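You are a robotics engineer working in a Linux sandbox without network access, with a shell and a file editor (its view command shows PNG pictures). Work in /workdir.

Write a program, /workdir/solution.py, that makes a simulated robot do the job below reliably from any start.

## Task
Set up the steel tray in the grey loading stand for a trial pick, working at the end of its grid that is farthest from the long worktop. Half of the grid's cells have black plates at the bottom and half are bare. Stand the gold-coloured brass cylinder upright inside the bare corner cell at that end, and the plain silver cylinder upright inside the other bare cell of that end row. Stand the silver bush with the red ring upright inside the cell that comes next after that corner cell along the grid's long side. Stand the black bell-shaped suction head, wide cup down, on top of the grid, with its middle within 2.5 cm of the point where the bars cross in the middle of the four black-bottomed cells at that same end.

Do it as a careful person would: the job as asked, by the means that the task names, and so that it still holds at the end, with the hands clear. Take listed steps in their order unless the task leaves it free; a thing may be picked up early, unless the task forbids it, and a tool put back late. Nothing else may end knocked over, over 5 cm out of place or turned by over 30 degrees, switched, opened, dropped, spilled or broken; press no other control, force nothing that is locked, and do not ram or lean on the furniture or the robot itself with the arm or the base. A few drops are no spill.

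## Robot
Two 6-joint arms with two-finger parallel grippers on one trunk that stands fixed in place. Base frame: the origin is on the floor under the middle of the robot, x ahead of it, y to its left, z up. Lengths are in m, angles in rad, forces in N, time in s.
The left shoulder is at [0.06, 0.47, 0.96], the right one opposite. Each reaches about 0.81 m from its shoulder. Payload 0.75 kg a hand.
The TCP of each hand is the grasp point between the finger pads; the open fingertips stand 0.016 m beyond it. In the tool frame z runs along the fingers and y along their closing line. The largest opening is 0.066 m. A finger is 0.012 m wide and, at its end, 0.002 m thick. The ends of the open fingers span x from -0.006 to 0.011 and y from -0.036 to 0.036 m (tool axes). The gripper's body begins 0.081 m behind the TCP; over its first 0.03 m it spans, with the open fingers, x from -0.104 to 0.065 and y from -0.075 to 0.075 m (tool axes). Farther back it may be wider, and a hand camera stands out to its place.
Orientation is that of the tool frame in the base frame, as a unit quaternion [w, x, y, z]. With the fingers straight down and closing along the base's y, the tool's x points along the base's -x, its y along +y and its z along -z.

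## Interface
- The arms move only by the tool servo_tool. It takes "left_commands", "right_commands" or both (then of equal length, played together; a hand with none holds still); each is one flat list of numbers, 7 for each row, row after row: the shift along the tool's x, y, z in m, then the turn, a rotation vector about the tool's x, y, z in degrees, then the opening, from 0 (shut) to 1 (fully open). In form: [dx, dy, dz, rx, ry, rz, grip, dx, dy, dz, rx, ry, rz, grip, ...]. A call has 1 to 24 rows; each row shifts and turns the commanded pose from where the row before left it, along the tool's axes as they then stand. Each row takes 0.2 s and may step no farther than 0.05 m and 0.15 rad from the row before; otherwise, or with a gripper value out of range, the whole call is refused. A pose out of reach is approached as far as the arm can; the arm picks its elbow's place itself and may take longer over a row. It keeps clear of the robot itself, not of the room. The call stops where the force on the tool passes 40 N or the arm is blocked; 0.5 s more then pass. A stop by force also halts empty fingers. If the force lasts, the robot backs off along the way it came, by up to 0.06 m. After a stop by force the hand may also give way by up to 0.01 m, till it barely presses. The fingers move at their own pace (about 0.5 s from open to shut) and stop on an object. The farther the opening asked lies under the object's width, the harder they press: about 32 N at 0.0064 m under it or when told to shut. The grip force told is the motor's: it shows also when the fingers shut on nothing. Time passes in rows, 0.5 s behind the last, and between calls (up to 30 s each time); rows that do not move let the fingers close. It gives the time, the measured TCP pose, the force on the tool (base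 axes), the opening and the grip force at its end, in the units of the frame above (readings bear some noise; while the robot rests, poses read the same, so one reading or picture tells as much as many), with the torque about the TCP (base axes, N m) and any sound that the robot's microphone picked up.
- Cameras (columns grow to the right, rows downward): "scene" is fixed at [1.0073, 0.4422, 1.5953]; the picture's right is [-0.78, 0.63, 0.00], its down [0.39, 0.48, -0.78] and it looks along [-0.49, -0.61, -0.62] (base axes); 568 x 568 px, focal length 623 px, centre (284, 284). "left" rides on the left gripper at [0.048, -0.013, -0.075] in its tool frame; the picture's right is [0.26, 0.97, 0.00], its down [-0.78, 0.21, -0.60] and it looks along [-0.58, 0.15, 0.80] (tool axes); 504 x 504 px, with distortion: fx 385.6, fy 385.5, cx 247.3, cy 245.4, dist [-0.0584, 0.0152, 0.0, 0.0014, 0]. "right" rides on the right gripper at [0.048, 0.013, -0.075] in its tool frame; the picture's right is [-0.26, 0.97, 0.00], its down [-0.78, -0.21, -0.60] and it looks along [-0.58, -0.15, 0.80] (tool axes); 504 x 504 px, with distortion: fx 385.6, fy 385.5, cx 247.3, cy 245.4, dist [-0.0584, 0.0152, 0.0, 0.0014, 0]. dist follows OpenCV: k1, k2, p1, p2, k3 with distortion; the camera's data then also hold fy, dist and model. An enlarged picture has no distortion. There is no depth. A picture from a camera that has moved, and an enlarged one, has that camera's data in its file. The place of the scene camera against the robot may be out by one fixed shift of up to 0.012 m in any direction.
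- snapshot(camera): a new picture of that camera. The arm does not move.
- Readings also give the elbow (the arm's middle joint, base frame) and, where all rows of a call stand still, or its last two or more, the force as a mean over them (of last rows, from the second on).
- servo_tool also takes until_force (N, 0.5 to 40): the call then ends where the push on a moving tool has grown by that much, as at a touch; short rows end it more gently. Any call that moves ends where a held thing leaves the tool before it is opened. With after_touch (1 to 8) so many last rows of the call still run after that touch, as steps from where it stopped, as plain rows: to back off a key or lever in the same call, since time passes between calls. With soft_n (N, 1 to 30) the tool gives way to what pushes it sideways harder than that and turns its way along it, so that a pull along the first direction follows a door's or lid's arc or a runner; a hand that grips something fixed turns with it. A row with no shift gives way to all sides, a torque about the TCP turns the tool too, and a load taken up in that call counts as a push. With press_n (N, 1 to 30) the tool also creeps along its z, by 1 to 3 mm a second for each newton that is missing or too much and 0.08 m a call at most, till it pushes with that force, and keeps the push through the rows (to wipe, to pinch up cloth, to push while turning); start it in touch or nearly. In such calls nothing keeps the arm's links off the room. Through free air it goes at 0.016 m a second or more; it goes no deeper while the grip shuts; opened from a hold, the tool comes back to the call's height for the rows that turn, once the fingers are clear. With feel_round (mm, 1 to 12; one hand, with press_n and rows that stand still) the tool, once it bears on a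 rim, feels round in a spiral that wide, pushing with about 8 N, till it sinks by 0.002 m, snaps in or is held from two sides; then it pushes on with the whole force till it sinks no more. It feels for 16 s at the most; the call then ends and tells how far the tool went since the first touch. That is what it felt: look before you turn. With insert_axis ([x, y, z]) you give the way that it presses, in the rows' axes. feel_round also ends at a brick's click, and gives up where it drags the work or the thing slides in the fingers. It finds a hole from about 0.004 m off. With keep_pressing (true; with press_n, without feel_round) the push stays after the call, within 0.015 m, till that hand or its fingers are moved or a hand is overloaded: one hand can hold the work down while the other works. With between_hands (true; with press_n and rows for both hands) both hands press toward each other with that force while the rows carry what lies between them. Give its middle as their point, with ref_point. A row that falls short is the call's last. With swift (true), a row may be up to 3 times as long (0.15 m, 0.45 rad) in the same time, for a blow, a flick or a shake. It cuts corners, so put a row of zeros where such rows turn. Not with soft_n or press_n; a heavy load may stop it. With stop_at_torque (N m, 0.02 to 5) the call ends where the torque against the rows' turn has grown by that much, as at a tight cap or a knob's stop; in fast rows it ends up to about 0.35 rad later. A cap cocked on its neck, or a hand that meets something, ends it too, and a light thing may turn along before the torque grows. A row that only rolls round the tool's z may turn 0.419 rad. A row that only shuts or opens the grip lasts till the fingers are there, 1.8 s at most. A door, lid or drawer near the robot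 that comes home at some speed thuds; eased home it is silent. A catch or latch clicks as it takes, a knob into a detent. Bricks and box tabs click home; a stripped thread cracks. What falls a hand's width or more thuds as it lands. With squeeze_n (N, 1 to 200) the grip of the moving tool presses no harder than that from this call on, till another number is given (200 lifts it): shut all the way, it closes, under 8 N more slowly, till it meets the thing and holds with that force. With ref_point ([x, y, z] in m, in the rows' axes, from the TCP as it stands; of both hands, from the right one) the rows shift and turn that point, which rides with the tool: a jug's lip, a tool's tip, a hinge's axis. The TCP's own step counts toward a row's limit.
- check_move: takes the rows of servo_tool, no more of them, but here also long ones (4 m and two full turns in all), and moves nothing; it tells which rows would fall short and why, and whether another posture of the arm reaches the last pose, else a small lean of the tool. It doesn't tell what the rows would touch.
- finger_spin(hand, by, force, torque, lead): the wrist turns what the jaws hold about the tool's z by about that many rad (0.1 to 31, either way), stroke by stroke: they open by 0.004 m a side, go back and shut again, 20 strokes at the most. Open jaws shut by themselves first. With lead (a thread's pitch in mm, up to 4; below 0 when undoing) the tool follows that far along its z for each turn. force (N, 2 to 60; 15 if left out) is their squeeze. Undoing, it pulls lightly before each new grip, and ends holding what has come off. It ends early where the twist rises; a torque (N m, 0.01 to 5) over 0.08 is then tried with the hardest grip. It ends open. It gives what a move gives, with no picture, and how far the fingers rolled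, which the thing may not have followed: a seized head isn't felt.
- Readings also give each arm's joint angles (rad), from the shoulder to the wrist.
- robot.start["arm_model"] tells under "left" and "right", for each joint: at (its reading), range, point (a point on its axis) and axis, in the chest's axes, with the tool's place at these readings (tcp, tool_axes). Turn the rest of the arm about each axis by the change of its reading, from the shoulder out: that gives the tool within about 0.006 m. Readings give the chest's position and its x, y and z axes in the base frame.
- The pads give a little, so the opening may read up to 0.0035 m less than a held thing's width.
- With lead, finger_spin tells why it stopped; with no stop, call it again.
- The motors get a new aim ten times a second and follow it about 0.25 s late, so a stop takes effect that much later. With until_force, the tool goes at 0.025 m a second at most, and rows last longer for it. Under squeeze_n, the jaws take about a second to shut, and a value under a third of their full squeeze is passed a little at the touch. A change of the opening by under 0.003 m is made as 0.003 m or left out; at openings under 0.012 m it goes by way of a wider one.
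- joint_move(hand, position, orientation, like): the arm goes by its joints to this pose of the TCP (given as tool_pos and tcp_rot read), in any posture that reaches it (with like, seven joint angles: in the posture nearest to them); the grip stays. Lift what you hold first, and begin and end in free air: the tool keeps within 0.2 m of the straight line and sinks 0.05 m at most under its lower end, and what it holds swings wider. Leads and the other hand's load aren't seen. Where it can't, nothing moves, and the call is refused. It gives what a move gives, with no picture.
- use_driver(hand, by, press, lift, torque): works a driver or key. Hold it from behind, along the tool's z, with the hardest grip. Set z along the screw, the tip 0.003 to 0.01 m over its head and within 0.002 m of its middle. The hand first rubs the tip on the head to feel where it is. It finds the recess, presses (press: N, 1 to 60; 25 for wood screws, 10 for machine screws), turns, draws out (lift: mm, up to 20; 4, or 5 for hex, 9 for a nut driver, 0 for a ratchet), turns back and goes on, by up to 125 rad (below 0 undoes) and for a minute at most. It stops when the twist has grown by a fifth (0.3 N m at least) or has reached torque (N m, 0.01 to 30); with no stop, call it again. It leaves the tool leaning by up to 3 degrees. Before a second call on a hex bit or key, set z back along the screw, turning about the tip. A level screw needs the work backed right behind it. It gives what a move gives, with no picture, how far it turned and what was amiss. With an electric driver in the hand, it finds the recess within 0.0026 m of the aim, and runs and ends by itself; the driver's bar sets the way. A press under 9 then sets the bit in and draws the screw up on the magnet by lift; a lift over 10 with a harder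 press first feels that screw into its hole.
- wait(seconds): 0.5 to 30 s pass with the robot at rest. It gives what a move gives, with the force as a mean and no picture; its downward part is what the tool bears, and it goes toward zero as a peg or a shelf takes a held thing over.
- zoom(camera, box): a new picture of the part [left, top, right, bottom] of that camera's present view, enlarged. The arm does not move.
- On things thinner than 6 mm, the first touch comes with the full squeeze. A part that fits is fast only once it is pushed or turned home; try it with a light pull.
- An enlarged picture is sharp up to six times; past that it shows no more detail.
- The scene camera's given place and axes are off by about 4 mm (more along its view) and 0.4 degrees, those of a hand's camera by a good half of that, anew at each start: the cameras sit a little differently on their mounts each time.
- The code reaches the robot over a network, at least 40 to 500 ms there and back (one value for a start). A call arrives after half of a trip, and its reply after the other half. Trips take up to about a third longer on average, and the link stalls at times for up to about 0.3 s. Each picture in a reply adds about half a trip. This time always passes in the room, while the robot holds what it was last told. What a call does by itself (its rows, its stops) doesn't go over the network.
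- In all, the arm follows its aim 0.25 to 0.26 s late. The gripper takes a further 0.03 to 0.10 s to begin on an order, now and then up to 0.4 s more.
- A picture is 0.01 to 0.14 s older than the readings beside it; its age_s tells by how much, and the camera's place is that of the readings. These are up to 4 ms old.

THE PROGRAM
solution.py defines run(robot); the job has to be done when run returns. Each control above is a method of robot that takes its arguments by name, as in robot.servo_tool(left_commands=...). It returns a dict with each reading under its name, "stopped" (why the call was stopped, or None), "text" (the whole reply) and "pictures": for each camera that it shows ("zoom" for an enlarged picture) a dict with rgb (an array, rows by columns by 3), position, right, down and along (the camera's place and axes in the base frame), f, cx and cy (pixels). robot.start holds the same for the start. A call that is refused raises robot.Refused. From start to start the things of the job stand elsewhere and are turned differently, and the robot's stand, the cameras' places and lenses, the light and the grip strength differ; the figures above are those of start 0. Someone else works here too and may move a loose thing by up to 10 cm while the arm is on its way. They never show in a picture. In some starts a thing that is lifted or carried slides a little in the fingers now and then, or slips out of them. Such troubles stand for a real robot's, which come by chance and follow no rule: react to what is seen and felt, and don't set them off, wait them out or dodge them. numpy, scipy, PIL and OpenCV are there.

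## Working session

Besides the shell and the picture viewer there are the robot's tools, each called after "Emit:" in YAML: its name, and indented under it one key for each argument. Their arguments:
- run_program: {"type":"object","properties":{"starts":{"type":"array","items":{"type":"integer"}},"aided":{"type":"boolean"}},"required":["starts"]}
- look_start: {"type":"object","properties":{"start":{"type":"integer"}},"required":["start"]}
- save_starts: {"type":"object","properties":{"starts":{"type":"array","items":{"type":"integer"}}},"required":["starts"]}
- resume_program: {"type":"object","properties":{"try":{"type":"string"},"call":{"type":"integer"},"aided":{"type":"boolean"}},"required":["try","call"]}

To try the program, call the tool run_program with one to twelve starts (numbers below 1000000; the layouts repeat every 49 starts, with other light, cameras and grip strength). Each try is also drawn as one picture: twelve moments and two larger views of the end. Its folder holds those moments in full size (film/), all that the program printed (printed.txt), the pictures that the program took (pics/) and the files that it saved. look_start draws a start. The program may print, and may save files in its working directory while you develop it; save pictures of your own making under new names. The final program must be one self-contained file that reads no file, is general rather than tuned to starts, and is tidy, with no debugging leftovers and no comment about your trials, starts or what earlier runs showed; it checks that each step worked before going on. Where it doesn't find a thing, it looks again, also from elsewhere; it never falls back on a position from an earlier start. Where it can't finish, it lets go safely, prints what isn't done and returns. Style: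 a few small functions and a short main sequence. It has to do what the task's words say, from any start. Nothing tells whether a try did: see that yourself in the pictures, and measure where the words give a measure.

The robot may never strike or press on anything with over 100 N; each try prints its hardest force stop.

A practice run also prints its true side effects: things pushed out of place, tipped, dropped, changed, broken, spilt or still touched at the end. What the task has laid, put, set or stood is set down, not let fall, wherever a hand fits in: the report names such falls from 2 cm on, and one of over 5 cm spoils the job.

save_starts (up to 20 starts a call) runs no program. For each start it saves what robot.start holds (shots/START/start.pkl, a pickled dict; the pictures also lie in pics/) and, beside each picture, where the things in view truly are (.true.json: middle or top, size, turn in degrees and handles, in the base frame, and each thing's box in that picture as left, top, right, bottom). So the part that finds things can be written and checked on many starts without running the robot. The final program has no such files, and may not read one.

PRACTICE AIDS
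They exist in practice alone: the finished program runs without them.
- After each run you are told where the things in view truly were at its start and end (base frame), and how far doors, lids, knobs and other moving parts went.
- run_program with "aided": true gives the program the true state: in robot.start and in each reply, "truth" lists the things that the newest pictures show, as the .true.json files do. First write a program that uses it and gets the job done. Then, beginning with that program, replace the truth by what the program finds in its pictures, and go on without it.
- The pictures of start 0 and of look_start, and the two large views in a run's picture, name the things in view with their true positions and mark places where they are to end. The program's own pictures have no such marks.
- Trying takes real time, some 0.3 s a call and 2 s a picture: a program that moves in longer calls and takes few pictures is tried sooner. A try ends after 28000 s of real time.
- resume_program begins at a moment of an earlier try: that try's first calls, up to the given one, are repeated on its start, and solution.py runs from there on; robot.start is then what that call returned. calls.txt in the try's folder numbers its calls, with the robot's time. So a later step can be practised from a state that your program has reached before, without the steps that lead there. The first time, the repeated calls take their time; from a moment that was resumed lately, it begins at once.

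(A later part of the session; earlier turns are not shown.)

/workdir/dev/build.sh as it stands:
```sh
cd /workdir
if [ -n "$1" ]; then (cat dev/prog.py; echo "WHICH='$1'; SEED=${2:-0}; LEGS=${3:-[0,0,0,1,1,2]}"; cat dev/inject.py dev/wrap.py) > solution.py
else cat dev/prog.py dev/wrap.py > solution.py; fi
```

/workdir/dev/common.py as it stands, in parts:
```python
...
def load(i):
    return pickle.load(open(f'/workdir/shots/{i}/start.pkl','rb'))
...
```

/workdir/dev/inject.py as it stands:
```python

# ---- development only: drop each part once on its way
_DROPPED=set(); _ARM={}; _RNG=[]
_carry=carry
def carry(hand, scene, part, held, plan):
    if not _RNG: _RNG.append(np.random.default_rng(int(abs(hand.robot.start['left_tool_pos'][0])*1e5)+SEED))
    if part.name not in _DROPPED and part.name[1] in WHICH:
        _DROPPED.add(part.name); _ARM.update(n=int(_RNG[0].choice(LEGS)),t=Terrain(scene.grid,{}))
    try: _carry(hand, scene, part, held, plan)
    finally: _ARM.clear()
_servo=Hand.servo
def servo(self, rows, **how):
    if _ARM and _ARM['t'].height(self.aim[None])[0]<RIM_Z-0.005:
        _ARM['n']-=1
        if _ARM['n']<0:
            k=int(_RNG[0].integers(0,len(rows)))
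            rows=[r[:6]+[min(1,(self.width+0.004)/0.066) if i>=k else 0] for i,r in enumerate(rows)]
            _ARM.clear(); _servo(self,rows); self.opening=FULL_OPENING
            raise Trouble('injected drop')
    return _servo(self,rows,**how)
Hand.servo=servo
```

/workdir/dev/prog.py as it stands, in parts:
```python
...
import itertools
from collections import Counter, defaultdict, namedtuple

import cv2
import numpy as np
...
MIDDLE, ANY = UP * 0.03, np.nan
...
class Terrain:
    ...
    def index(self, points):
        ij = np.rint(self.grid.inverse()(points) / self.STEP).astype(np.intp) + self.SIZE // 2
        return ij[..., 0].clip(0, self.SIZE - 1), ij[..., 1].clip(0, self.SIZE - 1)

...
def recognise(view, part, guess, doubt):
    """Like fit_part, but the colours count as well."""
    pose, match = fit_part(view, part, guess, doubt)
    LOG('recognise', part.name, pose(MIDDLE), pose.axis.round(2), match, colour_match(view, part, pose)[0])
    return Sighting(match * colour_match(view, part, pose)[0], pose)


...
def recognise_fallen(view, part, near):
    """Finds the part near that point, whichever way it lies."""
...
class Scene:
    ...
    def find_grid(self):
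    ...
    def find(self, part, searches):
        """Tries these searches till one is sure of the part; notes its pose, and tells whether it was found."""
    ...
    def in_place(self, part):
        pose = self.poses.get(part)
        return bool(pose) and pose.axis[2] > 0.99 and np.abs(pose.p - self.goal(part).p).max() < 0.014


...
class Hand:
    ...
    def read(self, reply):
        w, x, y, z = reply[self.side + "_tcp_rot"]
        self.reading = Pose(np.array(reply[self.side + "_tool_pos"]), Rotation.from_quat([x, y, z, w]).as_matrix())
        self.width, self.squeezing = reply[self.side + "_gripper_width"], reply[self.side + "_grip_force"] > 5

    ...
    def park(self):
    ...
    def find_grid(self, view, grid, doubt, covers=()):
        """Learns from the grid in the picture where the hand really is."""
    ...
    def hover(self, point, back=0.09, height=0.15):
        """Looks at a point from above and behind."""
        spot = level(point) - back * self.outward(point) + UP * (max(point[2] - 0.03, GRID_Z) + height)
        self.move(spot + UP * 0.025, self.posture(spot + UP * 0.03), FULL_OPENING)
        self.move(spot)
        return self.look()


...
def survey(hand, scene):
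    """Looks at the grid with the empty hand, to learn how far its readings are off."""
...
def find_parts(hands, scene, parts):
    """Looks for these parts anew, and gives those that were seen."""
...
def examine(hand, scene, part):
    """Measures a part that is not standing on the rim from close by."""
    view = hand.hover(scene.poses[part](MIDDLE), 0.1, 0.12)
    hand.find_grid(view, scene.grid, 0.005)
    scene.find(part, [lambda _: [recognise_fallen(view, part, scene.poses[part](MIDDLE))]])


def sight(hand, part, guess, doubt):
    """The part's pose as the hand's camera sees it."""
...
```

```bash
cd /workdir; cat dev/prog.py | sed -n 560,1100p
```

```text
        return Terrain(self.grid, {part: pose for part, pose in self.poses.items() if part is not without})

    def goal(self, part):
        return upright(self.grid(np.array([*PITCH * part.goal, part.goal_z - GRID_Z])))

    def in_place(self, part):
        pose = self.poses.get(part)
        return bool(pose) and pose.axis[2] > 0.99 and np.abs(pose.p - self.goal(part).p).max() < 0.014


# ---------------------------------------------------------------- an arm

class Hand:
    """One arm with its camera. Its poses are the motors' readings, put right by what the camera saw of the grid."""

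    def __init__(self, robot, side):
        self.robot, self.side, self.opening = robot, side, FULL_OPENING
        self.shoulder = np.add(robot.start["chest position"], robot.start["arm_model"][side]["point"][1])
        self.offset, self.twist, self.mount_error = np.zeros(3), np.eye(3), upright([0, 0, 0])
        self.surveyed = False
        self.read(robot.start)
        self.command = self.reading
        self.mount = self.reading.inverse() @ camera_pose(robot.start["pictures"][side])

    def read(self, reply):
        w, x, y, z = reply[self.side + "_tcp_rot"]
        self.reading = Pose(np.array(reply[self.side + "_tool_pos"]), Rotation.from_quat([x, y, z, w]).as_matrix())
        self.width, self.squeezing = reply[self.side + "_gripper_width"], reply[self.side + "_grip_force"] > 5

    @property
    def pose(self):
        return Pose(self.reading.p + self.offset, self.reading.R @ self.twist)

    @property
    def aim(self):
        return self.command.p + self.offset

    def outward(self, point):
        return unit(level(point - self.shoulder))

    def distance(self, point):
        return np.linalg.norm(level(point - self.shoulder), axis=-1)

    def leaning(self, point, tilt):
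        out = self.outward(point)
        return tool_axes(np.arctan2(out[..., 1], out[..., 0]), tilt)

    def effort(self, p, R, stretch=STRETCH):
        """What these tool poses cost: their turn from the easiest posture, and the wrist's reach beyond `stretch`.

        The wrist can neither be straight nor bend over backward, nor roll all the way round.
        """
        fingers = R @ self.twist[2]
        wrist = p - self.offset - WRIST_TO_TCP * fingers - self.shoulder
        reach = np.linalg.norm(wrist, axis=-1)
        forearm_slope = np.arcsin(wrist[..., 2] / reach) - np.arccos(np.minimum(reach / ARM_LENGTH, 1))
        ahead, down = (fingers * unit(level(wrist))).sum(-1), -fingers[..., 2]
        bent = ahead * np.sin(forearm_slope) + down * np.cos(forearm_slope)
        straight = ahead * np.cos(forearm_slope) - down * np.sin(forearm_slope)
        angle = np.arccos(np.clip(((self.leaning(p, EASY_TILT) * R).sum((-2, -1)) - 1) / 2, -1, 1))
        barred = (reach > 0.595) | (angle > 2.3) | (down < 0.35)
        barred |= (bent < 0.12) | (straight > 0.965) | (straight < -0.4)
        return angle + 40 * np.maximum(reach - stretch, 0) + 12 * np.maximum(0.8 - down, 0) ** 2 + IMPOSSIBLE * barred

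    def posture(self, point, tilt=EASY_TILT, stretch=STRETCH):
        """The tool's axes at that point, leaning outward as nearly by `tilt` as the arm can."""
        tilts = np.radians(np.arange(10, 65))
        R = self.leaning(point, tilts)
        return R[np.argmin(self.effort(point, R, stretch) + 2 * np.abs(tilts - tilt))]

    def servo(self, rows, **how):
        """Plays the rows; tells whether the arm could follow them all."""
        reply = self.robot.servo_tool(**{self.side + "_commands": np.ravel(rows).tolist()}, **how)
        self.read(reply)
        if reply["stopped"] or "out of reach" in reply["text"]:
            LOG('SHORT', [line for line in reply["text"].split("\n") if "out of reach" in line])
            self.command = self.reading
        if reply["stopped"]:
            raise Trouble(reply["stopped"])
        return "out of reach" not in reply["text"]

    def move(self, p, R=None, opening=None, step=0.03):
        """Moves the aim along a straight line. The soft arm comes to rest up to a centimetre or two off it."""
        start = self.command
        self.command = Pose(p - self.offset, start.R if R is None else R @ self.twist.T)
        self.opening = self.opening if opening is None else min(opening, FULL_OPENING)
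        shift, spin = self.command.p - start.p, spin_between(start.R, self.command.R)
        n = int(max(np.linalg.norm(shift) / step, np.linalg.norm(spin) / 0.11)) + 1
        rows = [[*shift @ start.R @ turn(spin * i / n) / n, *np.degrees(spin / n), self.opening / FULL_OPENING]
                for i in range(n)]
        return all(self.servo(rows[first:first + 24]) for first in range(0, n, 24))

    def shift(self, by, **how):
        self.move(self.aim + by, **how)

    def grip(self, opening):
        self.move(self.aim, opening=opening)

    def rise(self, z):
        """Goes straight up till the tool is at least that high, leaning outward as far as spares the elbow."""
        if self.pose.p[2] < z:
            top, leans = level(self.aim) + UP * (z + 0.012), np.radians(np.arange(20))
            R = turn(np.outer(leans, np.cross(self.outward(top), UP))) @ self.command.R @ self.twist
            self.move(top + 0.002 * self.outward(top), R[np.argmin(self.effort(top, R) + 2 * leans)], step=0.012)
        for _ in range(3):
            if self.pose.p[2] < z - 0.004:
                self.shift(UP * (z - self.pose.p[2]), step=0.012)

    def touch_down(self, steps):
        """Sinks till the tool lags behind its aim, because what it holds has met the ground; then eases off."""
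        lag = self.pose.p[2] - self.aim[2]
        for _ in range(steps):
            self.shift(-UP * 0.004)
            LOG('touch', self.pose.p, self.pose.p[2] - self.aim[2])
            if self.pose.p[2] - self.aim[2] > lag + 0.0045:
                break
        self.move(level(self.aim) + UP * (self.pose.p[2] - lag - 0.002))

    def park(self):
        spot = self.shoulder * [1, 0.9, 1] + [0.21, 0, 0.11]
        R = self.leaning(spot, 0.2)
        self.rise(RIM_Z + 0.11 + 0.03 * np.linalg.norm(spin_between(self.pose.R, self.posture(self.pose.p))))
        if not self.move(spot, R, FULL_OPENING, step=0.04):
            x, y, z, w = Rotation.from_matrix(R).as_quat().tolist()
            self.read(self.robot.joint_move(hand=self.side, position=spot.tolist(), orientation=[w, x, y, z]))
            self.command = Pose(spot, R)
        # Drawn in and empty, the arm follows closely. If it seems not to, the robot has moved its aim by itself.
        if np.linalg.norm(spin_between(self.command.R, self.reading.R)) > 0.04:
            LOG('RESYNC')
            self.command = self.reading

    def look(self):
        picture = self.robot.snapshot(camera=self.side)["pictures"][self.side]
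        self.reading = camera_pose(picture) @ self.mount.inverse()
        return View(picture, self.pose @ self.mount_error @ self.mount)

    def find_fingers(self, view):
        """Learns from the open fingers in the picture how the camera really sits on the hand."""
        seen, match = fit(view, finger_edges(self.width), self.pose, [0.003] * 6, self.pose.p)
        LOG('fingers', (self.pose.inverse() @ seen).p, match)
        if match > MATCH:
            self.mount_error = seen.inverse() @ self.pose @ self.mount_error
            view.camera = self.pose @ self.mount_error @ self.mount
        return match > MATCH

    def find_grid(self, view, grid, doubt, covers=()):
        """Learns from the grid in the picture where the hand really is."""
        behind = np.array([[0.03, 0.04, -0.06], [-0.015, 0.03, -0.06]])
        fingers = [self.pose(np.vstack([corners, (behind + [0, self.width / 2, 0]) * [1, side, 1]]))
                   for side, corners in zip((-1, 1), finger_corners(self.width))]
        edges = grid_edges(view, grid, [*fingers, *covers])
        seen, match = fit(view, edges, grid, [doubt] * 3 + [5 * doubt] * 3, self.pose.p, int(5e8 * doubt ** 2))
        true = grid @ seen.inverse() @ self.pose
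        LOG('grid', true.p - self.pose.p, np.degrees(spin_between(self.pose.R, true.R)).round(1), match, len(edges[0]))
        if match < MATCH or len(edges[0]) < 120:
            return False
        self.offset, self.twist = true.p - self.reading.p, self.reading.R.T @ true.R
        view.camera = self.pose @ self.mount_error @ self.mount
        return True

    def hover(self, point, back=0.09, height=0.15):
        """Looks at a point from above and behind."""
        spot = level(point) - back * self.outward(point) + UP * (max(point[2] - 0.03, GRID_Z) + height)
        self.move(spot + UP * 0.025, self.posture(spot + UP * 0.03), FULL_OPENING)
        self.move(spot)
        return self.look()


# ---------------------------------------------------------------- looking with the hands

def survey(hand, scene):
    """Looks at the grid with the empty hand, to learn how far its readings are off."""
    goal = scene.goal(next(part for part in PARTS if part.side == hand.side))
    for back, height in ((0.09, 0.15), (0.13, 0.18), (0.06, 0.13)):
        if not hand.surveyed:
            view = hand.hover(goal.p, back, height)
            hand.surveyed = hand.find_fingers(view) and hand.find_grid(view, scene.grid, 0.01)
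    if not hand.surveyed:
        raise Trouble("the hand's camera did not find the grid")


def along_the_rim(hand, scene, part):
    """Looks for a part along the hand's side of the rim."""
    survey(hand, scene)
    places = scene.rim_places()
    for x, y in ((-0.38, 0.02), (-0.38, 0.2), (-0.22, 0.27), (-0.04, 0.27)):
        middle = scene.grid(np.array([x, np.copysign(y, hand.shoulder[1]), 0.05]))
        view = hand.hover(middle, 0.16, 0.17)
        near = places[np.linalg.norm(places - middle, axis=1) < 0.13]
        yield surest(recognise(view, part, guess, (0.005, 0.005, 0.003)) for guess in spot(view, part, near))
    hand.park()


def find_part(hand, scene, part):
    """Looks for a part where it is likeliest, then all over the stand, then with the hand; tells if it was seen."""
    searches = ((scene.where_it_was, scene.on_the_rim), (scene.where_it_changed, scene.toppled_there),
                (lambda _: along_the_rim(hand, scene, part),))
    if any(scene.find(part, group) for group in searches):
        return True
    return bool(scene.misses.pop(part, None)) and find_part(hand, scene, part)


def find_parts(hands, scene, parts):
    """Looks for these parts anew, and gives those that were seen."""
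    scene.refresh()
    seen = [part for part in parts if find_part(hands[part.side], scene, part)]
    if seen == parts:
        scene.before = scene.whole
    return seen


def examine(hand, scene, part):
    """Measures a part that is not standing on the rim from close by."""
    view = hand.hover(scene.poses[part](MIDDLE), 0.1, 0.12)
    hand.find_grid(view, scene.grid, 0.005)
    scene.find(part, [lambda _: [recognise_fallen(view, part, scene.poses[part](MIDDLE))]])


def sight(hand, part, guess, doubt):
    """The part's pose as the hand's camera sees it."""
    pose, match = fit_part(hand.look(), part, guess, doubt)
    LOG('sight', part.name, pose(MIDDLE) - guess(MIDDLE), np.degrees(np.cross(guess.axis, pose.axis)).round(1), match)
    if match < MATCH:
        raise Trouble("it is not where it was expected")
    return pose


# ---------------------------------------------------------------- planning a move

# A grip: the height on the part at which the pads lie, the fingers' opening before it, and the angles between the
# fingers and the part's downward direction that it allows. A plan takes a part from `start` to `target` in one grip.
Grip = namedtuple("Grip", "height width opening angles cost")
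Plan = namedtuple("Plan", "cost grip angle start pick_axes target place_axes")


def grips(part):
    foot, top = 2 * part.profile[0][0], 2 * part.profile[-1][0]
    from_above, from_below = np.radians(np.arange(-94, 95, 2)), np.radians(np.arange(90, 271, 4))
    yield Grip(part.grip, top, min(top + 0.02, FULL_OPENING), from_above, 0.0)
    yield Grip(part.grip + 0.005, top, top + 0.009, from_above, 0.6)
    yield Grip(0.008, foot, foot + 0.01, from_below, 0.0)
    if part.profile == CYLINDER:
        yield Grip(0.054, top, top + 0.008, from_below, 0.8)


def easiest_postures(hand, terrain, grip, opening, middle, frame, tilts):
    """For each of the grip's angles, the cheapest way round to hold a part there: cost, tool's axes, part's axis."""
    angles, headings = lattice(np.arange(len(tilts)), np.radians(np.arange(0, 360, 10))).T
    angles = angles.astype(int)
    R = frame @ tool_axes(headings, tilts[angles])
    axis = -(R * np.c_[np.sin(grip.angles), 0 * tilts, np.cos(grip.angles)][angles, None]).sum(-1)
    p = middle + (grip.height - MIDDLE[2]) * axis - R @ PAD
    cost = np.max([hand.effort(p + d, R) for d in (0, UP * 0.035, 0.06 * R @ BACK + UP * 0.02)], 0)
    free = cost < IMPOSSIBLE
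    solid = gripper_solid(opening) @ R[free].transpose(0, 2, 1) + p[free, None]
    swept = np.hstack([solid + d * R[free, None] @ BACK for d in (0, 0.012, 0.025, 0.05)])
    gap = terrain.gap(swept)
    cost[free] += 60 * np.maximum(0.003 - gap, 0) + IMPOSSIBLE * (gap < -0.003) + 25 * terrain.crowding(swept)
    cost += 3 * np.abs(axis @ hand.outward(middle))
    best = cost.reshape(len(tilts), -1).argmin(1) + np.arange(len(tilts)) * 36
    return cost[best], R[best], axis[best]


def best_plan(hand, terrain, part, pose, feet, lying, limit):
    """The cheapest way to take the part and to stand it, or lay it, on one of these places."""
    plans = []
    for grip in grips(part):
        taking, pick_axes, _ = easiest_postures(hand, terrain, grip, grip.opening, pose(MIDDLE), pose.R, grip.angles)
        tilts = grip.angles - lying * np.sign(np.sin(grip.angles)) * np.pi / 2
        for foot in feet if taking.min() < IMPOSSIBLE else ():
            middle, opening = foot + (UP * part.profile[0][0] if lying else MIDDLE), loose(grip.width) - 0.003
            putting, place_axes, axis = easiest_postures(hand, terrain, grip, opening, middle, np.eye(3), tilts)
            total = taking + putting + IMPOSSIBLE * (putting > limit) + grip.cost + 2 * np.linalg.norm(middle - pose.p)
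            k = total.argmin()
            target = posed(middle, axis[k])
            plans.append(Plan(total[k], grip, grip.angles[k], pose, pick_axes[k], target, place_axes[k]))
    return min(plans, key=lambda plan: plan.cost, default=None)


def plan_move(hand, owner, scene, part):
    """Plans to put the part in its place; failing that, to stand it or lay it on the rim within its owner's reach."""
    terrain, pose = scene.terrain(without=part), scene.poses[part]
    rim = scene.grid(np.vstack([lattice([-0.385], np.arange(-0.24, 0.25, 0.06), [RIM_Z - GRID_Z]),
                                lattice(np.arange(-0.34, -0.1, 0.05), (-0.27, 0.27), [RIM_Z - GRID_Z])]))
    free = np.maximum(terrain.height(rim, 0.03), terrain.height(rim, 0.06)) < RIM_Z + 0.01
    rim = rim[free & (np.abs(owner.distance(rim) - 0.48) < 0.12)]
    for feet, lying, limit in (([scene.goal(part).p], False, 1.2), (rim, False, 6), (rim, True, 6))[hand is not owner:]:
        plan = best_plan(hand, terrain, part, pose, feet, lying, limit)
        if plan and plan.cost < IMPOSSIBLE:
            LOG('plan', plan.cost, plan.grip.height, np.degrees(plan.angle), 'pick', plan.pick_axes[:, 2].round(2), plan.pick_axes[:, 0].round(2), 'to', plan.target.p, plan.target.axis.round(2), plan.place_axes[:, 2].round(2))
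            return plan
    raise Trouble("the fingers cannot get at it")


def plan_route(hand, scene, terrain, part, start, end):
    """Places some 5 cm apart, on a way that keeps off the stand's open corners and the other parts."""
    def sampled(corners):
        legs = [np.linspace(a, b, int(np.linalg.norm(b - a) / 0.005) + 2)[1:] for a, b in zip(corners, corners[1:])]
        return np.vstack([corners[0], *legs])

    def cost(points):
        x, y, _ = scene.grid.inverse()(points).T
        near_hole = np.clip(1 - (x + 0.285 - 0.55 * (np.abs(y) - 0.07)) / 0.08, 0, 1)
        near_hole *= (x > RIM_X - 0.025) & (np.abs(y) > 0.07) & (np.abs(y) < RIM_Y + 0.025)
        blocked = terrain.height(points, part.profile[0][0] + 0.012) > RIM_Z + 0.005
        ground = terrain.height(points)
        hard_to_reach = 2 * (ground < DECK_Z) + (ground < RIM_Z) * np.clip(100 * (hand.distance(points) - 0.6), 0, 6)
        return (1 + 6 * near_hole + 15 * blocked + hard_to_reach).sum()

    gates = scene.grid(np.array([(x, np.copysign(y, hand.shoulder[1]), 0) for x, y in GATES]))
    vias = [via for n in range(3) for via in itertools.permutations(gates, n)]
    points = min((sampled(level(np.array([start, *via, end]))) for via in vias), key=cost)
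    return points[np.linspace(0, len(points) - 1, max(len(points) // 11, 1) + 2).astype(int)]


# ---------------------------------------------------------------- the steps of a move

def pick(hand, part, plan):
    """Takes the part, and gives its pose in the tool's frame."""
    pose, R, hold = plan.start, plan.pick_axes, UP * plan.grip.height
    hand.move(pose(hold) + R @ (0.07 * BACK - PAD) + UP * 0.06, R, plan.grip.opening)
    hand.move(pose(hold) + R @ (0.045 * BACK - PAD), R, step=0.02)
    pose = sight(hand, part, pose, 0.01)
    R = align(plan.start.axis, pose.axis) @ R
    for _ in range(4):
        hand.shift(pose(hold) + R @ (0.022 * BACK - PAD) - hand.pose.p, R=R, step=0.015)
        before, pose = pose, sight(hand, part, pose, 0.004)
        if np.linalg.norm(pose(hold) - before(hold)) < 0.006:
            break
    for allowed in (0.0015, 0.0015, 0.0015, 0.003, 0.003, 0.004, 0.004):
        miss = pose(hold) - hand.pose(PAD)
        if np.linalg.norm(miss) > allowed:
            hand.shift(miss, step=0.01)
    LOG('miss', pose(hold) - hand.pose(PAD))
    hand.grip(0)
    if abs(hand.width - plan.grip.width) > 0.006:
        raise Trouble("the fingers did not close on it")
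    held = hand.pose.inverse() @ sight(hand, part, pose, 0.004)
    LOG('held', held(hold) - PAD, hand.width)
    if np.linalg.norm(held(hold) - PAD) > 0.008:
        raise Trouble("the grip is askew")
    return held


def draw_out(hand, scene, part, held):
    """Rights a part that is down in a cell, and works it up through the cell's middle. The grid must stay down."""
    hand.find_grid(hand.look(), scene.grid, 0.01, [(hand.pose @ held)(part_solid(part, 0.005))])
    pose, top = hand.pose @ held, hand.reading.p[2] + 0.028
    local = scene.grid.inverse()(pose(MIDDLE))
    middle = scene.grid(np.r_[(local[:2] // PITCH + 0.5) * PITCH, local[2]])
    for attempt in range(6):
        held = line_up(hand, scene, part, held, posed(middle, UP * np.sign(pose.axis[2])))
        LOG('drawn', hand.pose(held(MIDDLE)) - middle)
        if hand.pose(held(MIDDLE))[2] > middle[2] + 0.0235:
            return
        for angle in np.arange(12) * 2.0:
            wiggle = 0.001 * attempt * np.array([np.cos(angle), np.sin(angle), 0])
            rise = min(top - hand.reading.p[2], 0.005)
            hand.shift(level(middle + wiggle - hand.pose(held(MIDDLE))) + UP * rise, step=0.005)
            LOG('centre', hand.pose(held(MIDDLE)) - middle)
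    raise Trouble("it is caught under the bars")


def lift(hand, part, held):
    """Lifts the part off the ground, sees that it comes along, and gives its pose in the tool's frame."""
    hand.rise(hand.pose.p[2] + 0.018)
    now = hand.pose.inverse() @ sight(hand, part, hand.pose @ held, 0.008)
    if np.linalg.norm(now(MIDDLE) - held(MIDDLE)) > 0.007:
        raise Trouble("it slides in the fingers")
    return now


def carry(hand, scene, part, held, plan):
    """Brings the part over its target, low above the stand, and turns it on the way as it is to be set down."""
    terrain = scene.terrain(without=part)
    route = plan_route(hand, scene, terrain, part, hand.pose(held(MIDDLE)), plan.target(MIDDLE))
    tilt = np.clip(plan.angle, EASY_TILT, 2 * EASY_TILT)
    turns = [hand.pose.R, *[hand.posture(place + UP * (RIM_Z + 0.075), tilt, STRETCH - 0.03) for place in route[1:-1]],
             align(plan.place_axes @ held.axis, plan.target.axis) @ plan.place_axes]
    stops = [Pose(place - level(R @ held(MIDDLE)), R) for place, R in zip(route, turns)]
    solid = np.vstack([held(part_solid(part, 0.005)), gripper_solid(hand.width)])

    def safe_height(a, b):
        spin = spin_between(a.R, b.R)
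        swept = np.vstack([Pose(a.p + t * (b.p - a.p), a.R @ turn(t * spin))(solid) for t in np.linspace(0, 1, 12)])
        return 0.02 + 0.012 * max(np.linalg.norm(spin) - 0.3, 0) - terrain.gap(swept, 0.012)

    legs = [safe_height(a, b) for a, b in zip(stops, stops[1:])]
    hand.rise(legs[0])
    for stop, height in zip(stops[1:], np.maximum(legs, [*legs[1:], 0])):
        by = stop.p + UP * height - hand.pose.p
        # Friction holds the arm well below its aim while it rises or draws in, and lets go when it reaches outward.
        sag = hand.aim[2] - hand.pose.p[2]
        reaching = by @ hand.outward(stop.p) > 0.005 and by[2] < 0.01
        coming_sag = min(sag, 0.01) if reaching else max(sag, 0.036 * hand.distance(stop.p))
        hand.shift(by + UP * max(coming_sag - sag, -0.022), R=stop.R, step=0.016)
        LOG('carry', hand.pose.p - stop.p - UP * height, stop.p + UP * height, hand.pose.p[2] - hand.aim[2])


def line_up(hand, scene, part, held, target):
    """Measures how the part now sits in the fingers and where the hand is, and turns the part as its target asks."""
    view = hand.look()
    pose, match = fit_part(view, part, hand.pose @ held, 0.01)
    LOG('inhand', (hand.pose.inverse() @ pose)(MIDDLE) - held(MIDDLE), np.degrees(np.cross(pose.axis, (hand.pose @ held).axis)).round(1), match)
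    if match < MATCH:
        raise Trouble("it is not seen in the fingers")
    held = hand.pose.inverse() @ pose
    hand.find_grid(view, scene.grid, 0.005, [pose(part_solid(part, 0.005))])
    axis = hand.pose.R @ held.axis
    LOG('lean', np.degrees(np.cross(axis, target.axis)).round(1))
    if axis @ target.axis < np.cos(0.05):
        hand.shift(UP * 0.005, R=align(axis, target.axis) @ hand.command.R @ hand.twist)
    return held


def set_down(hand, scene, part, held, target):
    """Lowers the part onto its target till it rests there, and lets go."""
    start = hand.pose.p[2]
    for _ in range(3):
        held = line_up(hand, scene, part, held, target)
        drop = hand.pose(held(MIDDLE))[2] - target(MIDDLE)[2]
        for height in np.arange(0.005, drop - 0.003, 0.012)[::-1]:
            miss = target(MIDDLE) + UP * height - hand.pose(held(MIDDLE))
            if miss[2] < -0.03:
                break
            hand.shift(miss, step=0.008)
            LOG('down', hand.pose(held(MIDDLE)) - target(MIDDLE), height, hand.pose.p[2] - hand.aim[2])
        else:
            hand.touch_down(10)
        if hand.pose(held(MIDDLE))[2] < target(MIDDLE)[2] + 0.022:
            return let_go(hand)
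        hand.rise(start)
    raise Trouble("something is in its way")


def let_go(hand):
    hand.grip(loose(hand.width))
    hand.rise(hand.pose.p[2] + 0.035)
    if hand.squeezing:
        raise Trouble("it clings to the fingers")


def deliver(hand, scene, part, held, plan):
    """Carries the part to its target and sets it down; after a hitch it starts anew, if the part is still held."""
    for tries_left in (2, 1, 0):
        try:
            carry(hand, scene, part, held, plan)
            return set_down(hand, scene, part, held, plan.target)
        except Trouble as trouble:
            LOG('TROUBLE (held?)', str(trouble), hand.width)
            if not tries_left or hand.opening > 0 or abs(hand.width - plan.grip.width) > 0.004:
                raise


def move_part(hands, scene, part):
    """Takes the part one move nearer to its place; tells whether it has been set down there."""
    owner, pose = hands[part.side], scene.poses[part]
    hand = min(hands.values(), key=lambda h: min(h.distance(pose.p), 1) * (h is not owner or h.distance(pose.p) > 0.72))
    survey(hand, scene)
    if pose.axis[2] < 0.99 or pose.p[2] < RIM_Z - 0.005:
        examine(hand, scene, part)
    scene.misses[part].append(pose)
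    plan = plan_move(hand, owner, scene, part)
    held = pick(hand, part, plan)
    scene.misses[part].clear()
    scene.refresh()
    for other in [other for other in scene.poses if other is not part and not scene.in_place(other)]:
        scene.find(other, [scene.where_it_was, scene.on_the_rim])
    if plan.start(MIDDLE)[2] < GRID_Z + 0.001:
        draw_out(hand, scene, part, held)
    deliver(hand, scene, part, lift(hand, part, held), plan)
    scene.poses[part] = plan.target
    hand.park()
    return scene.in_place(part)


def back_off(hand):
    """Sets down whatever the hand still holds, and parks it."""
    for _ in range(3):
        try:
            if hand.opening == 0 or hand.squeezing:
                hand.grip(0)
                if hand.width > 0.015:
                    hand.move(level(hand.aim) + UP * hand.pose.p[2], step=0.008)
                    hand.touch_down(35)
                hand.grip(loose(hand.width) if hand.width > 0.015 else FULL_OPENING)
            return hand.park()
        except (Trouble, hand.robot.Refused):
            continue


def work(hands, scene):
    """Checks all parts and moves the first that is not in its place, over and over. Gives those that are done."""
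    done, tries, wanted = set(), Counter(), list(PARTS)
    for _ in range(len(PARTS) * TRIES):
        try:
            seen = find_parts(hands, scene, wanted)
            done = {part for part in done.intersection(seen) if scene.in_place(part)}
            part = next((part for part in wanted if part not in done), None)
            if not part:
                break
            tries[part] += 1 if part in seen else TRIES // 3
            if tries[part] >= TRIES:
                wanted.remove(part)
            elif part in seen and move_part(hands, scene, part):
                done.add(part)
        except (Trouble, scene.robot.Refused) as trouble:
            LOG('TROUBLE', str(trouble))
            for hand in hands.values():
                back_off(hand)
    return done


def run(robot):
    hands = {side: Hand(robot, side) for side in ("left", "right")}
    for hand in hands.values():
        back_off(hand)
    try:
        done = work(hands, Scene(robot))
    except Trouble as trouble:
        print("Stopped:", trouble)
        done = set()
    for part in PARTS:
        if part not in done:
            print("Not done: the", part.name, "is not in its place")
```

```bash
cd /workdir; grep -n "" runs/033_start143/log.txt | sed -n 1,400p | cut -c1-170 | awk -F'[: ]+' '{print}' | grep -n -E "recognise|in_place|in place|change|TROUBLE|truth alu" | sed -n 1,110p
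```

```text
2:2:   4.4 #8 recognise brass cylinder [ 0.296 -0.233  0.89 ] [0.02 0.02 1.  ] 0.8364 1
3:3:   4.4 #9 recognise silver cylinder [ 0.687 -0.273  0.89 ] [0.01 0.02 1.  ] 0.7803 1
4:4:   4.4 #10 recognise red-ringed bush [ 0.471 -0.279  0.89 ] [0.   0.02 1.  ] 0.4441 1
5:5:   4.4 #11 recognise suction head [0.535 0.266 0.89 ] [0.02 0.   1.  ] 0.5531 1
12:12:  33.8 #17 TROUBLE it is not where it was expected
14:14:  39.4 #22 recognise brass cylinder [ 0.292 -0.235  0.89 ] [0.03 0.02 1.  ] 0.04507 0
15:15:  39.4 #23 recognise brass cylinder [ 0.361 -0.292  0.89 ] [0.02 0.02 1.  ] 0.8547 1
16:16:  39.4 #24 recognise silver cylinder [ 0.687 -0.273  0.89 ] [0.01 0.02 1.  ] 0.7895 1
17:17:  39.4 #25 recognise red-ringed bush [ 0.471 -0.28   0.89 ] [-0.    0.02  1.  ] 0.466 1
18:18:  39.4 #26 recognise suction head [0.535 0.266 0.89 ] [0.02 0.   1.  ] 0.5712 1
25:25:  61.8 #38 recognise silver cylinder [ 0.687 -0.273  0.89 ] [0.01 0.02 1.  ] 0.7751 1
26:26:  61.8 #39 recognise red-ringed bush [ 0.471 -0.28   0.89 ] [0.   0.03 1.  ] 0.4572 1
27:27:  61.8 #40 recognise suction head [0.535 0.266 0.89 ] [0.02 0.   1.  ] 0.5451 1
73:73: 111.4 #74 recognise brass cylinder [ 0.514 -0.099  0.825] [0.01 0.02 1.  ] 0.8179 1
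74:74: 111.4 #75 recognise silver cylinder [ 0.687 -0.273  0.89 ] [0.01 0.02 1.  ] 0.7927 1
75:75: 111.4 #76 recognise red-ringed bush [ 0.471 -0.279  0.89 ] [0.   0.02 1.  ] 0.4614 1
76:76: 111.4 #77 recognise suction head [0.535 0.266 0.89 ] [0.02 0.   1.  ] 0.5377 1
81:81: 130.7 #83    truth aluminium [0.705, -0.268, 0.89] 1
84:84: 130.7 #87 recognise red-ringed bush [ 0.471 -0.28   0.89 ] [-0.    0.02  1.  ] 0.4362 1
85:85: 130.7 #88 recognise suction head [0.535 0.266 0.89 ] [0.02 0.   1.  ] 0.5465 1
86:86: 136.9 #88    truth aluminium [0.705, -0.269, 0.903] 2
87:87: 137.8 #89    truth aluminium [0.705, -0.269, 0.907] 2
89:89: 140.3 #91    truth aluminium [0.708, -0.27, 0.913] 1
90:90: 141.9 #92    truth aluminium [0.655, -0.263, 0.906] 4
92:92: 143.4 #93    truth aluminium [0.601, -0.262, 0.917] 4
94:94: 144.7 #94    truth aluminium [0.565, -0.237, 0.914] 4
96:96: 146.3 #95    truth aluminium [0.552, -0.183, 0.918] 2
98:98: 148.0 #96    truth aluminium [0.548, -0.133, 0.905] 2
100:100: 149.7 #97    truth aluminium [0.537, -0.081, 0.902] 2
102:102: 151.3 #98    truth aluminium [0.528, -0.026, 0.903] 1
107:107: 153.9 #100    truth aluminium [0.53, -0.024, 0.89] 1
109:109: 155.1 #101    truth aluminium [0.534, -0.022, 0.881] 0
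111:111: 156.2 #102    truth aluminium [0.534, -0.022, 0.869] 1
113:113: 157.3 #103    truth aluminium [0.532, -0.023, 0.854] 1
115:115: 158.5 #104    truth aluminium [0.532, -0.022, 0.842] 1
117:117: 159.7 #105    truth aluminium [0.531, -0.023, 0.829] 1
119:119: 160.6 #106    truth aluminium [0.531, -0.022, 0.826] 1
123:123: 173.9 #118 recognise brass cylinder [ 0.514 -0.099  0.825] [0.01 0.02 1.  ] 0.8318 1
124:124: 173.9 #119 recognise silver cylinder [ 0.516 -0.026  0.825] [0.01 0.02 1.  ] 0.7919 1
125:125: 173.9 #120 recognise red-ringed bush [ 0.471 -0.28   0.89 ] [0.   0.02 1.  ] 0.4564 1
126:126: 173.9 #121 recognise suction head [0.535 0.266 0.89 ] [0.02 0.   1.  ] 0.561 1
134:134: 190.9 #131 recognise suction head [0.535 0.266 0.89 ] [0.02 0.   1.  ] 0.5629 1
169:169: 229.8 #160 recognise brass cylinder [ 0.514 -0.099  0.825] [0.01 0.02 1.  ] 0.8516 1
170:170: 229.8 #161 recognise silver cylinder [ 0.516 -0.026  0.825] [0.01 0.02 1.  ] 0.8136 1
171:171: 229.8 #162 recognise red-ringed bush [ 0.583 -0.096  0.825] [ 0.01 -0.01  1.  ] 0.4782 1
172:172: 229.8 #163 recognise suction head [0.535 0.266 0.89 ] [0.02 0.   1.  ] 0.5694 1
206:206: 289.6 #203 recognise brass cylinder [ 0.514 -0.099  0.825] [0.01 0.02 1.  ] 0.8214 1
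207:207: 289.6 #204 recognise silver cylinder [ 0.516 -0.026  0.825] [0.   0.02 1.  ] 0.3368 0
208:208: 289.6 #205 recognise silver cylinder [0.929 0.195 0.89 ] [-0.01  0.01  1.  ] 0.216 1
209:209: 289.6 #206 recognise silver cylinder [ 0.882 -0.336  0.89 ] [ 0.   -0.12  0.99] 0.3378 0.4981
210:210: 289.6 #207 recognise silver cylinder [ 0.637 -0.234  0.89 ] [ 0. -0.  1.] 0.1211 1
211:211: 289.6 #208 recognise silver cylinder [0.61  0.198 0.89 ] [0.   0.04 1.  ] 0.1408 1
212:212: 289.6 #208 change [0.544 0.296 0.89 ] 0.9948
213:213: 289.6 #209 recognise silver cylinder [0.564 0.302 0.889] [-0.   -0.73  0.69] 0.4225 1
214:214: 289.6 #209 recognise silver cylinder [0.519 0.311 0.899] [ 0.01 -0.69  0.73] 0.4395 1
215:215: 289.6 #209 recognise silver cylinder [0.557 0.27  0.926] [0.79 0.45 0.42] 0.4274 1
216:216: 289.6 #209 recognise silver cylinder [0.578 0.299 0.867] [-0.99 -0.08 -0.09] 0.2886 1
217:217: 289.6 #209 recognise silver cylinder [0.57  0.303 0.891] [-0.   -0.72  0.69] 0.3775 1
218:218: 289.6 #209 recognise silver cylinder [0.53  0.311 0.899] [ 0.   -0.69  0.73] 0.3474 1
219:219: 289.6 #209 recognise silver cylinder [0.556 0.269 0.924] [0.81 0.43 0.4 ] 0.4235 1
220:220: 289.6 #209 recognise silver cylinder [0.578 0.299 0.867] [-0.99 -0.08 -0.09] 0.2885 1
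221:221: 289.6 #209 change [0.524 0.246 0.89 ] 0.9462
222:222: 289.6 #210 recognise silver cylinder [0.541 0.242 0.899] [0.73 0.5  0.47] 0.333 1
223:223: 289.6 #210 recognise silver cylinder [0.538 0.24  0.897] [-0.07  0.73  0.68] 0.3401 1
224:224: 289.6 #210 recognise silver cylinder [0.502 0.245 0.901] [0.91 0.3  0.28] 0.2989 1
225:225: 289.6 #210 recognise silver cylinder [0.551 0.236 0.894] [-0.99 -0.08 -0.08] 0.2888 1
226:226: 289.6 #210 recognise silver cylinder [0.545 0.229 0.887] [0.79 0.45 0.43] 0.3158 1
227:227: 289.6 #210 recognise silver cylinder [0.536 0.233 0.89 ] [-0.08  0.73  0.68] 0.3519 1
228:228: 289.6 #210 recognise silver cylinder [0.529 0.219 0.878] [0.91 0.3  0.28] 0.3801 1
229:229: 289.6 #210 recognise silver cylinder [0.544 0.217 0.875] [-1.   -0.05 -0.05] 0.3862 1
230:230: 289.6 #210 change [0.548 0.041 0.87 ] 0.9094
231:231: 289.6 #211 recognise silver cylinder [0.559 0.035 0.879] [0.26 0.78 0.57] 0.6104 1
232:232: 289.6 #211 recognise silver cylinder [0.573 0.033 0.885] [-0.79  0.5   0.36] 0.3227 1
233:233: 289.6 #211 recognise silver cylinder [0.527 0.043 0.878] [ 0.04 -0.99  0.11] 0.2979 1
234:234: 289.6 #211 recognise silver cylinder [0.57  0.027 0.881] [0.79 0.5  0.36] 0.3626 1
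235:235: 289.6 #211 recognise silver cylinder [0.559 0.037 0.88 ] [0.26 0.78 0.57] 0.6076 1
236:236: 289.6 #211 recognise silver cylinder [0.599 0.033 0.885] [-0.78  0.51  0.37] 0.4632 1
237:237: 289.6 #211 recognise silver cylinder [0.527 0.046 0.877] [ 0.06 -0.99  0.14] 0.3097 1
238:238: 289.6 #211 recognise silver cylinder [0.57  0.027 0.881] [0.79 0.5  0.36] 0.3635 1
239:239: 289.6 #211 change [ 0.528 -0.014  0.825] 0.9081
240:240: 289.6 #212 recognise silver cylinder [ 0.534 -0.026  0.842] [0.26 0.77 0.58] 0.4872 1
241:241: 289.6 #212 recognise silver cylinder [ 0.561 -0.017  0.808] [0.07 0.89 0.46] 0.4015 1
242:242: 289.6 #212 recognise silver cylinder [ 0.525 -0.02   0.841] [-0.26  0.88  0.39] 0.2717 0.7865
243:243: 289.6 #212 recognise silver cylinder [ 0.504 -0.012  0.837] [ 0.06 -0.99  0.12] 0.2873 1
244:244: 289.6 #212 recognise silver cylinder [ 0.535 -0.026  0.84 ] [0.25 0.78 0.58] 0.4567 0.3274
245:245: 289.6 #212 recognise silver cylinder [ 0.561 -0.016  0.808] [0.07 0.88 0.46] 0.4107 1
246:246: 289.6 #212 recognise silver cylinder [ 0.527 -0.023  0.839] [-0.13  0.83  0.54] 0.3512 0.6533
247:247: 289.6 #212 recognise silver cylinder [ 0.503 -0.012  0.835] [ 0.02 -1.    0.07] 0.3104 1
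248:248: 289.6 #212 change [0.509 0.196 0.86 ] 0.8677
249:249: 289.6 #213 recognise silver cylinder [0.517 0.199 0.858] [0.72 0.5  0.47] 0.3785 1
250:250: 289.6 #213 recognise silver cylinder [0.507 0.199 0.859] [-0.46  0.65  0.61] 0.3825 1
251:251: 289.6 #213 recognise silver cylinder [0.529 0.187 0.848] [-0.99 -0.08 -0.08] 0.4209 1
252:252: 289.6 #213 recognise silver cylinder [0.499 0.202 0.861] [0.75 0.48 0.45] 0.3669 1
253:253: 289.6 #213 recognise silver cylinder [0.521 0.204 0.864] [0.78 0.46 0.43] 0.3792 1
254:254: 289.6 #213 recognise silver cylinder [0.507 0.199 0.859] [-0.44  0.66  0.61] 0.3783 1
255:255: 289.6 #213 recognise silver cylinder [0.523 0.186 0.847] [-0.99 -0.08 -0.08] 0.4012 1
256:256: 289.6 #213 recognise silver cylinder [0.521 0.204 0.864] [0.78 0.46 0.43] 0.3759 1
257:257: 289.6 #213 change [0.543 0.036 0.825] 0.8339
258:258: 289.6 #214 recognise silver cylinder [0.556 0.032 0.825] [0.26 0.76 0.6 ] 0.3403 0.8509
259:259: 289.6 #214 recognise silver cylinder [0.525 0.051 0.807] [0.16 0.83 0.53] 0.3552 0
260:260: 289.6 #214 recognise silver cylinder [0.539 0.037 0.828] [0.35 0.74 0.58] 0.4235 0
261:261: 289.6 #214 recognise silver cylinder [0.556 0.031 0.824] [0.26 0.76 0.6 ] 0.3426 0.8509
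262:262: 289.6 #214 recognise silver cylinder [0.523 0.052 0.807] [0.16 0.83 0.53] 0.3686 0
263:263: 289.6 #214 recognise silver cylinder [0.535 0.04  0.829] [0.3  0.75 0.58] 0.5261 0
264:264: 289.6 #214 change [0.554 0.091 0.87 ] 0.7578
265:265: 289.6 #215 recognise silver cylinder [0.574 0.085 0.867] [0.25 0.76 0.6 ] 0.6348 0.7321
266:266: 289.6 #215 recognise silver cylinder [0.531 0.089 0.885] [0.33 0.74 0.59] 0.5651 1
267:267: 289.6 #215 recognise silver cylinder [0.512 0.116 0.855] [0.34 0.71 0.61] 0.4616 1
268:268: 289.6 #215 recognise silver cylinder [0.53  0.111 0.842] [0.44 0.26 0.86] 0.3897 0
269:269: 289.6 #215 recognise silver cylinder [0.573 0.083 0.865] [0.25 0.76 0.6 ] 0.6572 0.6911
```

```bash
cd /workdir; ls runs/033_start143 runs/033_start143/pics | head -30; ls runs/033_start143/pics | grep -E "^(16[0-3]|20[2-9])"; grep -E "recognise silver cylinder \[ 0.51[0-9] -0.0[23]" runs/033_start143/log.txt | cut -c1-140
```

```text
runs/033_start143:
calls.txt
film
film.png
log.pkl
log.txt
pics
printed.txt
solution.py

runs/033_start143/pics:
000_left.json
000_left.png
000_right.json
000_right.png
000_scene.json
000_scene.png
003_scene.json
003_scene.png
004_zoom.json
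004_zoom.png
005_scene.json
005_scene.png
006_scene.json
006_scene.png
007_zoom.json
007_zoom.png
008_zoom.json
008_zoom.png
009_zoom.json
163_right.json
163_right.png
202_left.json
202_left.png
203_scene.json
203_scene.png
206_left.json
206_left.png
 173.9 #119 recognise silver cylinder [ 0.516 -0.026  0.825] [0.01 0.02 1.  ] 0.7919 1
 229.8 #161 recognise silver cylinder [ 0.516 -0.026  0.825] [0.01 0.02 1.  ] 0.8136 1
 289.6 #204 recognise silver cylinder [ 0.516 -0.026  0.825] [0.   0.02 1.  ] 0.3368 0
```

```bash
cd /workdir; ls runs/033_start143/pics | grep png | tr '\n' ' '; sed -n 195,215p runs/033_start143/calls.txt | cut -c1-150
```

```text
000_left.png 000_right.png 000_scene.png 003_scene.png 004_zoom.png 005_scene.png 006_scene.png 007_zoom.png 008_zoom.png 009_zoom.png 011_zoom.png 015_right.png 019_right.png 024_scene.png 025_zoom.png 026_zoom.png 027_zoom.png 028_zoom.png 030_zoom.png 034_right.png 036_right.png 042_right.png 043_scene.png 044_zoom.png 045_zoom.png 046_zoom.png 050_right.png 065_right.png 087_scene.png 088_zoom.png 089_zoom.png 090_zoom.png 091_zoom.png 095_right.png 097_right.png 101_right.png 102_scene.png 103_zoom.png 104_zoom.png 107_right.png 118_right.png 138_scene.png 139_zoom.png 140_zoom.png 141_zoom.png 142_zoom.png 146_right.png 148_right.png 151_right.png 152_scene.png 153_zoom.png 156_right.png 163_right.png 184_scene.png 185_zoom.png 186_zoom.png 187_zoom.png 188_zoom.png 191_left.png 195_left.png 197_left.png 202_left.png 203_scene.png 206_left.png 213_left.png 230_scene.png 231_zoom.png 232_zoom.png 233_zoom.png 234_zoom.png 235_zoom.png 236_zoom.png 237_zoom.png 238_zoom.png 240_zoom.png 241_zoom.png 242_zoom.png 244_zoom.png 245_zoom.png 246_zoom.png 248_zoom.png 249_zoom.png 250_zoom.png 251_zoom.png 252_zoom.png 253_zoom.png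 254_zoom.png 255_zoom.png 257_zoom.png 258_zoom.png 260_zoom.png 261_zoom.png 263_zoom.png 264_zoom.png 268_right.png 272_right.png 277_scene.png 278_zoom.png 279_zoom.png 280_zoom.png 281_zoom.png 284_right.png 287_right.png 293_scene.png 294_zoom.png 295_zoom.png 296_zoom.png 297_zoom.png 298_zoom.png 299_zoom.png 300_zoom.png 303_right.png 306_right.png 310_right.png 313_right.png 315_zoom.png 316_zoom.png 317_zoom.png 318_zoom.png 319_zoom.png 320_zoom.png 321_zoom.png 324_right.png 328_right.png 333_scene.png 334_zoom.png 335_zoom.png 336_zoom.png 337_zoom.png 340_right.png 343_right.png 349_scene.png 350_zoom.png 351_zoom.png 352_zoom.png 353_zoom.png 354_zoom.png 355_zoom.png 356_zoom.png 357_zoom.png 358_zoom.png 361_left.png 365_left.png 367_left.png 369_left.png 371_left.png 373_left.png 378_scene.png 379_zoom.png 380_zoom.png 381_zoom.png 382_zoom.png 383_zoom.png 384_zoom.png 385_zoom.png 388_right.png 391_right.png 394_right.png 397_right.png 400_zoom.png 401_zoom.png 402_zoom.png 403_zoom.png 404_zoom.png 405_zoom.png 406_zoom.png 407_zoom.png 410_right.png 413_right.png 416_right.png 421_scene.png 422_zoom.png 423_zoom.png 424_zoom.png 425_zoom.png 426_zoom.png 427_zoom.png 428_zoom.png 431_right.png 434_right.png 437_right.png 440_right.png 442_zoom.png 443_zoom.png 445_zoom.png 446_zoom.png 447_zoom.png 448_zoom.png 451_right.png 454_right.png 457_right.png 460_right.png 462_zoom.png 463_zoom.png 464_scene.png 465_zoom.png 466_zoom.png 467_zoom.png 468_zoom.png 469_zoom.png 470_zoom.png 471_zoom.png 474_right.png 477_right.png 480_right.png 483_right.png 485_zoom.png 486_zoom.png 487_scene.png 488_zoom.png 489_zoom.png 490_zoom.png 195 282.3 s servo_tool
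196 283.3 s servo_tool
197 284.6 s servo_tool
198 285.6 s servo_tool
199 286.5 s servo_tool
200 289.6 s servo_tool
201 289.8 s snapshot
202 290.5 s zoom
203 291.8 s zoom
204 294.0 s zoom
205 295.4 s zoom
206 296.6 s zoom
207 297.8 s zoom
208 299.2 s zoom
209 305.9 s zoom
210 312.8 s zoom
211 319.5 s zoom
212 326.3 s zoom
213 333.3 s zoom
214 339.0 s zoom
215 345.8 s zoom
```

```bash
cd /workdir; python -c "
from PIL import Image
ims=[Image.open('runs/033_start143/pics/%s.png'%n).convert('RGB').resize((500,500)) for n in ('230_scene','186_zoom','232_zoom')]
o=Image.new('RGB',(1500,500))
for i,m in enumerate(ims): o.paste(m,(500*i,0))
o.save('view/a.png')"
```

```text
(no output)
```

View /workdir/view/a.png

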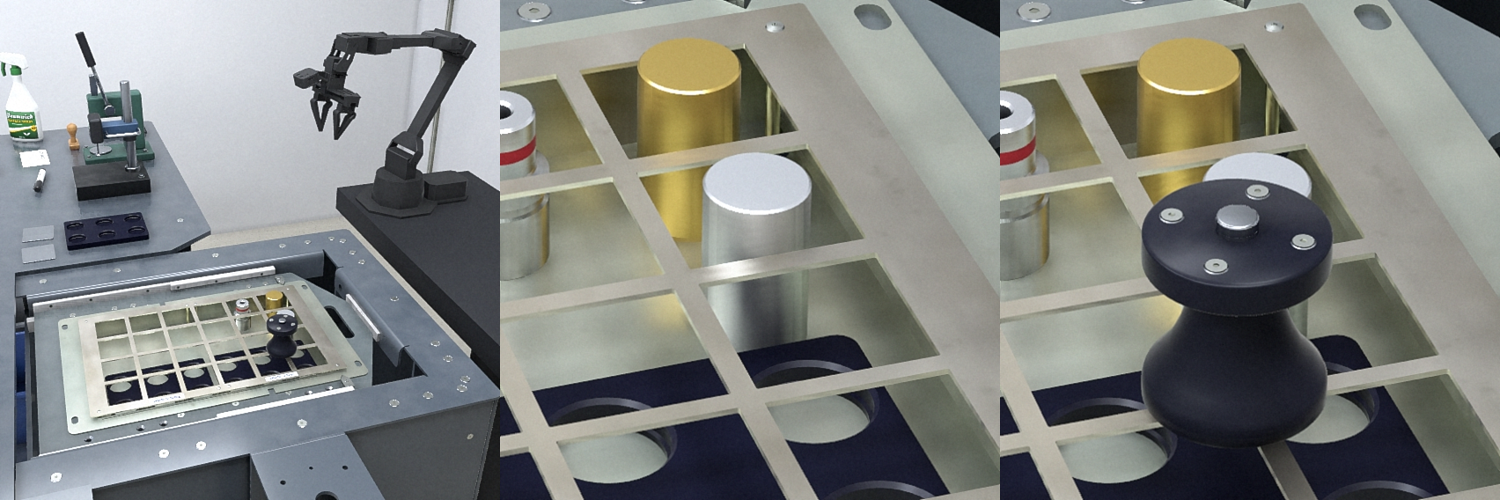

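```bash
cd /workdir; python - <<'E'
s=open('dev/prog.py').read()
old=s[s.index('def find_part(hand, scene, part):'):s.index('def find_parts(')]
new='''def close_view(hand, scene, part):
    """A picture from close by of the place where the part was last."""
    survey(hand, scene)
    view = hand.hover(scene.poses[part](MIDDLE), 0.1, 0.12)
    hand.find_grid(view, scene.grid, 0.005)
    return view


def from_above(hand, scene, part):
    """Looks for a part that has been set in its place, where another part may hide it from the scene camera."""
    if scene.in_place(part):
        yield recognise(close_view(hand, scene, part), part, scene.poses[part], (0.005, 0.005, 0.002))
        hand.park()


def find_part(hand, scene, part):
    """Looks for a part where it is likeliest, then all over the stand, then with the hand; tells if it was seen."""
    searches = ((scene.where_it_was, partial(from_above, hand, scene), scene.on_the_rim),
                (scene.where_it_changed, scene.toppled_there), (partial(along_the_rim, hand, scene),))
    if any(scene.find(part, group) for group in searches):
        return True
    return bool(scene.misses.pop(part, None)) and find_part(hand, scene, part)


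'''
s=s.replace(old,new)
old=s[s.index('def examine(hand, scene, part):'):s.index('def sight(')]
new='''def examine(hand, scene, part):
    """Measures a part that is not standing on the rim from close by."""
    view = close_view(hand, scene, part)
    scene.find(part, [lambda _: [recognise_fallen(view, part, scene.poses[part](MIDDLE))]])


'''
s=s.replace(old,new)
s=s.replace("from collections import Counter, defaultdict, namedtuple\n","from collections import Counter, defaultdict, namedtuple\nfrom functools import partial\n")
open('dev/prog.py','w').write(s)
E
sh dev/build.sh; python - <<'E'
import json,glob,numpy as np
for f in sorted(glob.glob('/workdir/runs/03[23]_start*/pics/000_scene.json')):
    d=json.load(open(f)); print(f.split('/')[3], np.round(d['position'],2), end=' | ')
E
```

```text
032_start121 [1.04 0.23 1.72] | 032_start122 [1.32 0.22 1.91] | 032_start123 [0.87 0.98 1.74] | 032_start124 [1.11 0.2  1.68] | 032_start125 [0.77 0.67 1.56] | 032_start126 [0.97 0.55 1.59] | 032_start127 [0.79 0.35 1.84] | 032_start128 [0.95 0.34 1.71] | 032_start129 [1.08 0.14 1.67] | 032_start130 [0.8  0.65 1.53] | 032_start131 [0.85 0.76 1.52] | 032_start132 [0.96 0.64 1.43] | 033_start133 [0.93 0.71 1.49] | 033_start134 [1.   0.41 1.68] | 033_start135 [1.03 0.52 1.49] | 033_start136 [1.   0.54 1.47] | 033_start137 [ 1.07 -0.35  1.65] | 033_start138 [1.1  0.14 1.67] | 033_start139 [1.02 0.27 1.69] | 033_start140 [1.06 0.55 1.43] | 033_start141 [1.03 0.56 1.51] | 033_start142 [1.18 0.5  1.94] | 033_start143 [0.91 1.03 1.62] | 033_start144 [ 0.87 -0.49  1.69] | 
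```

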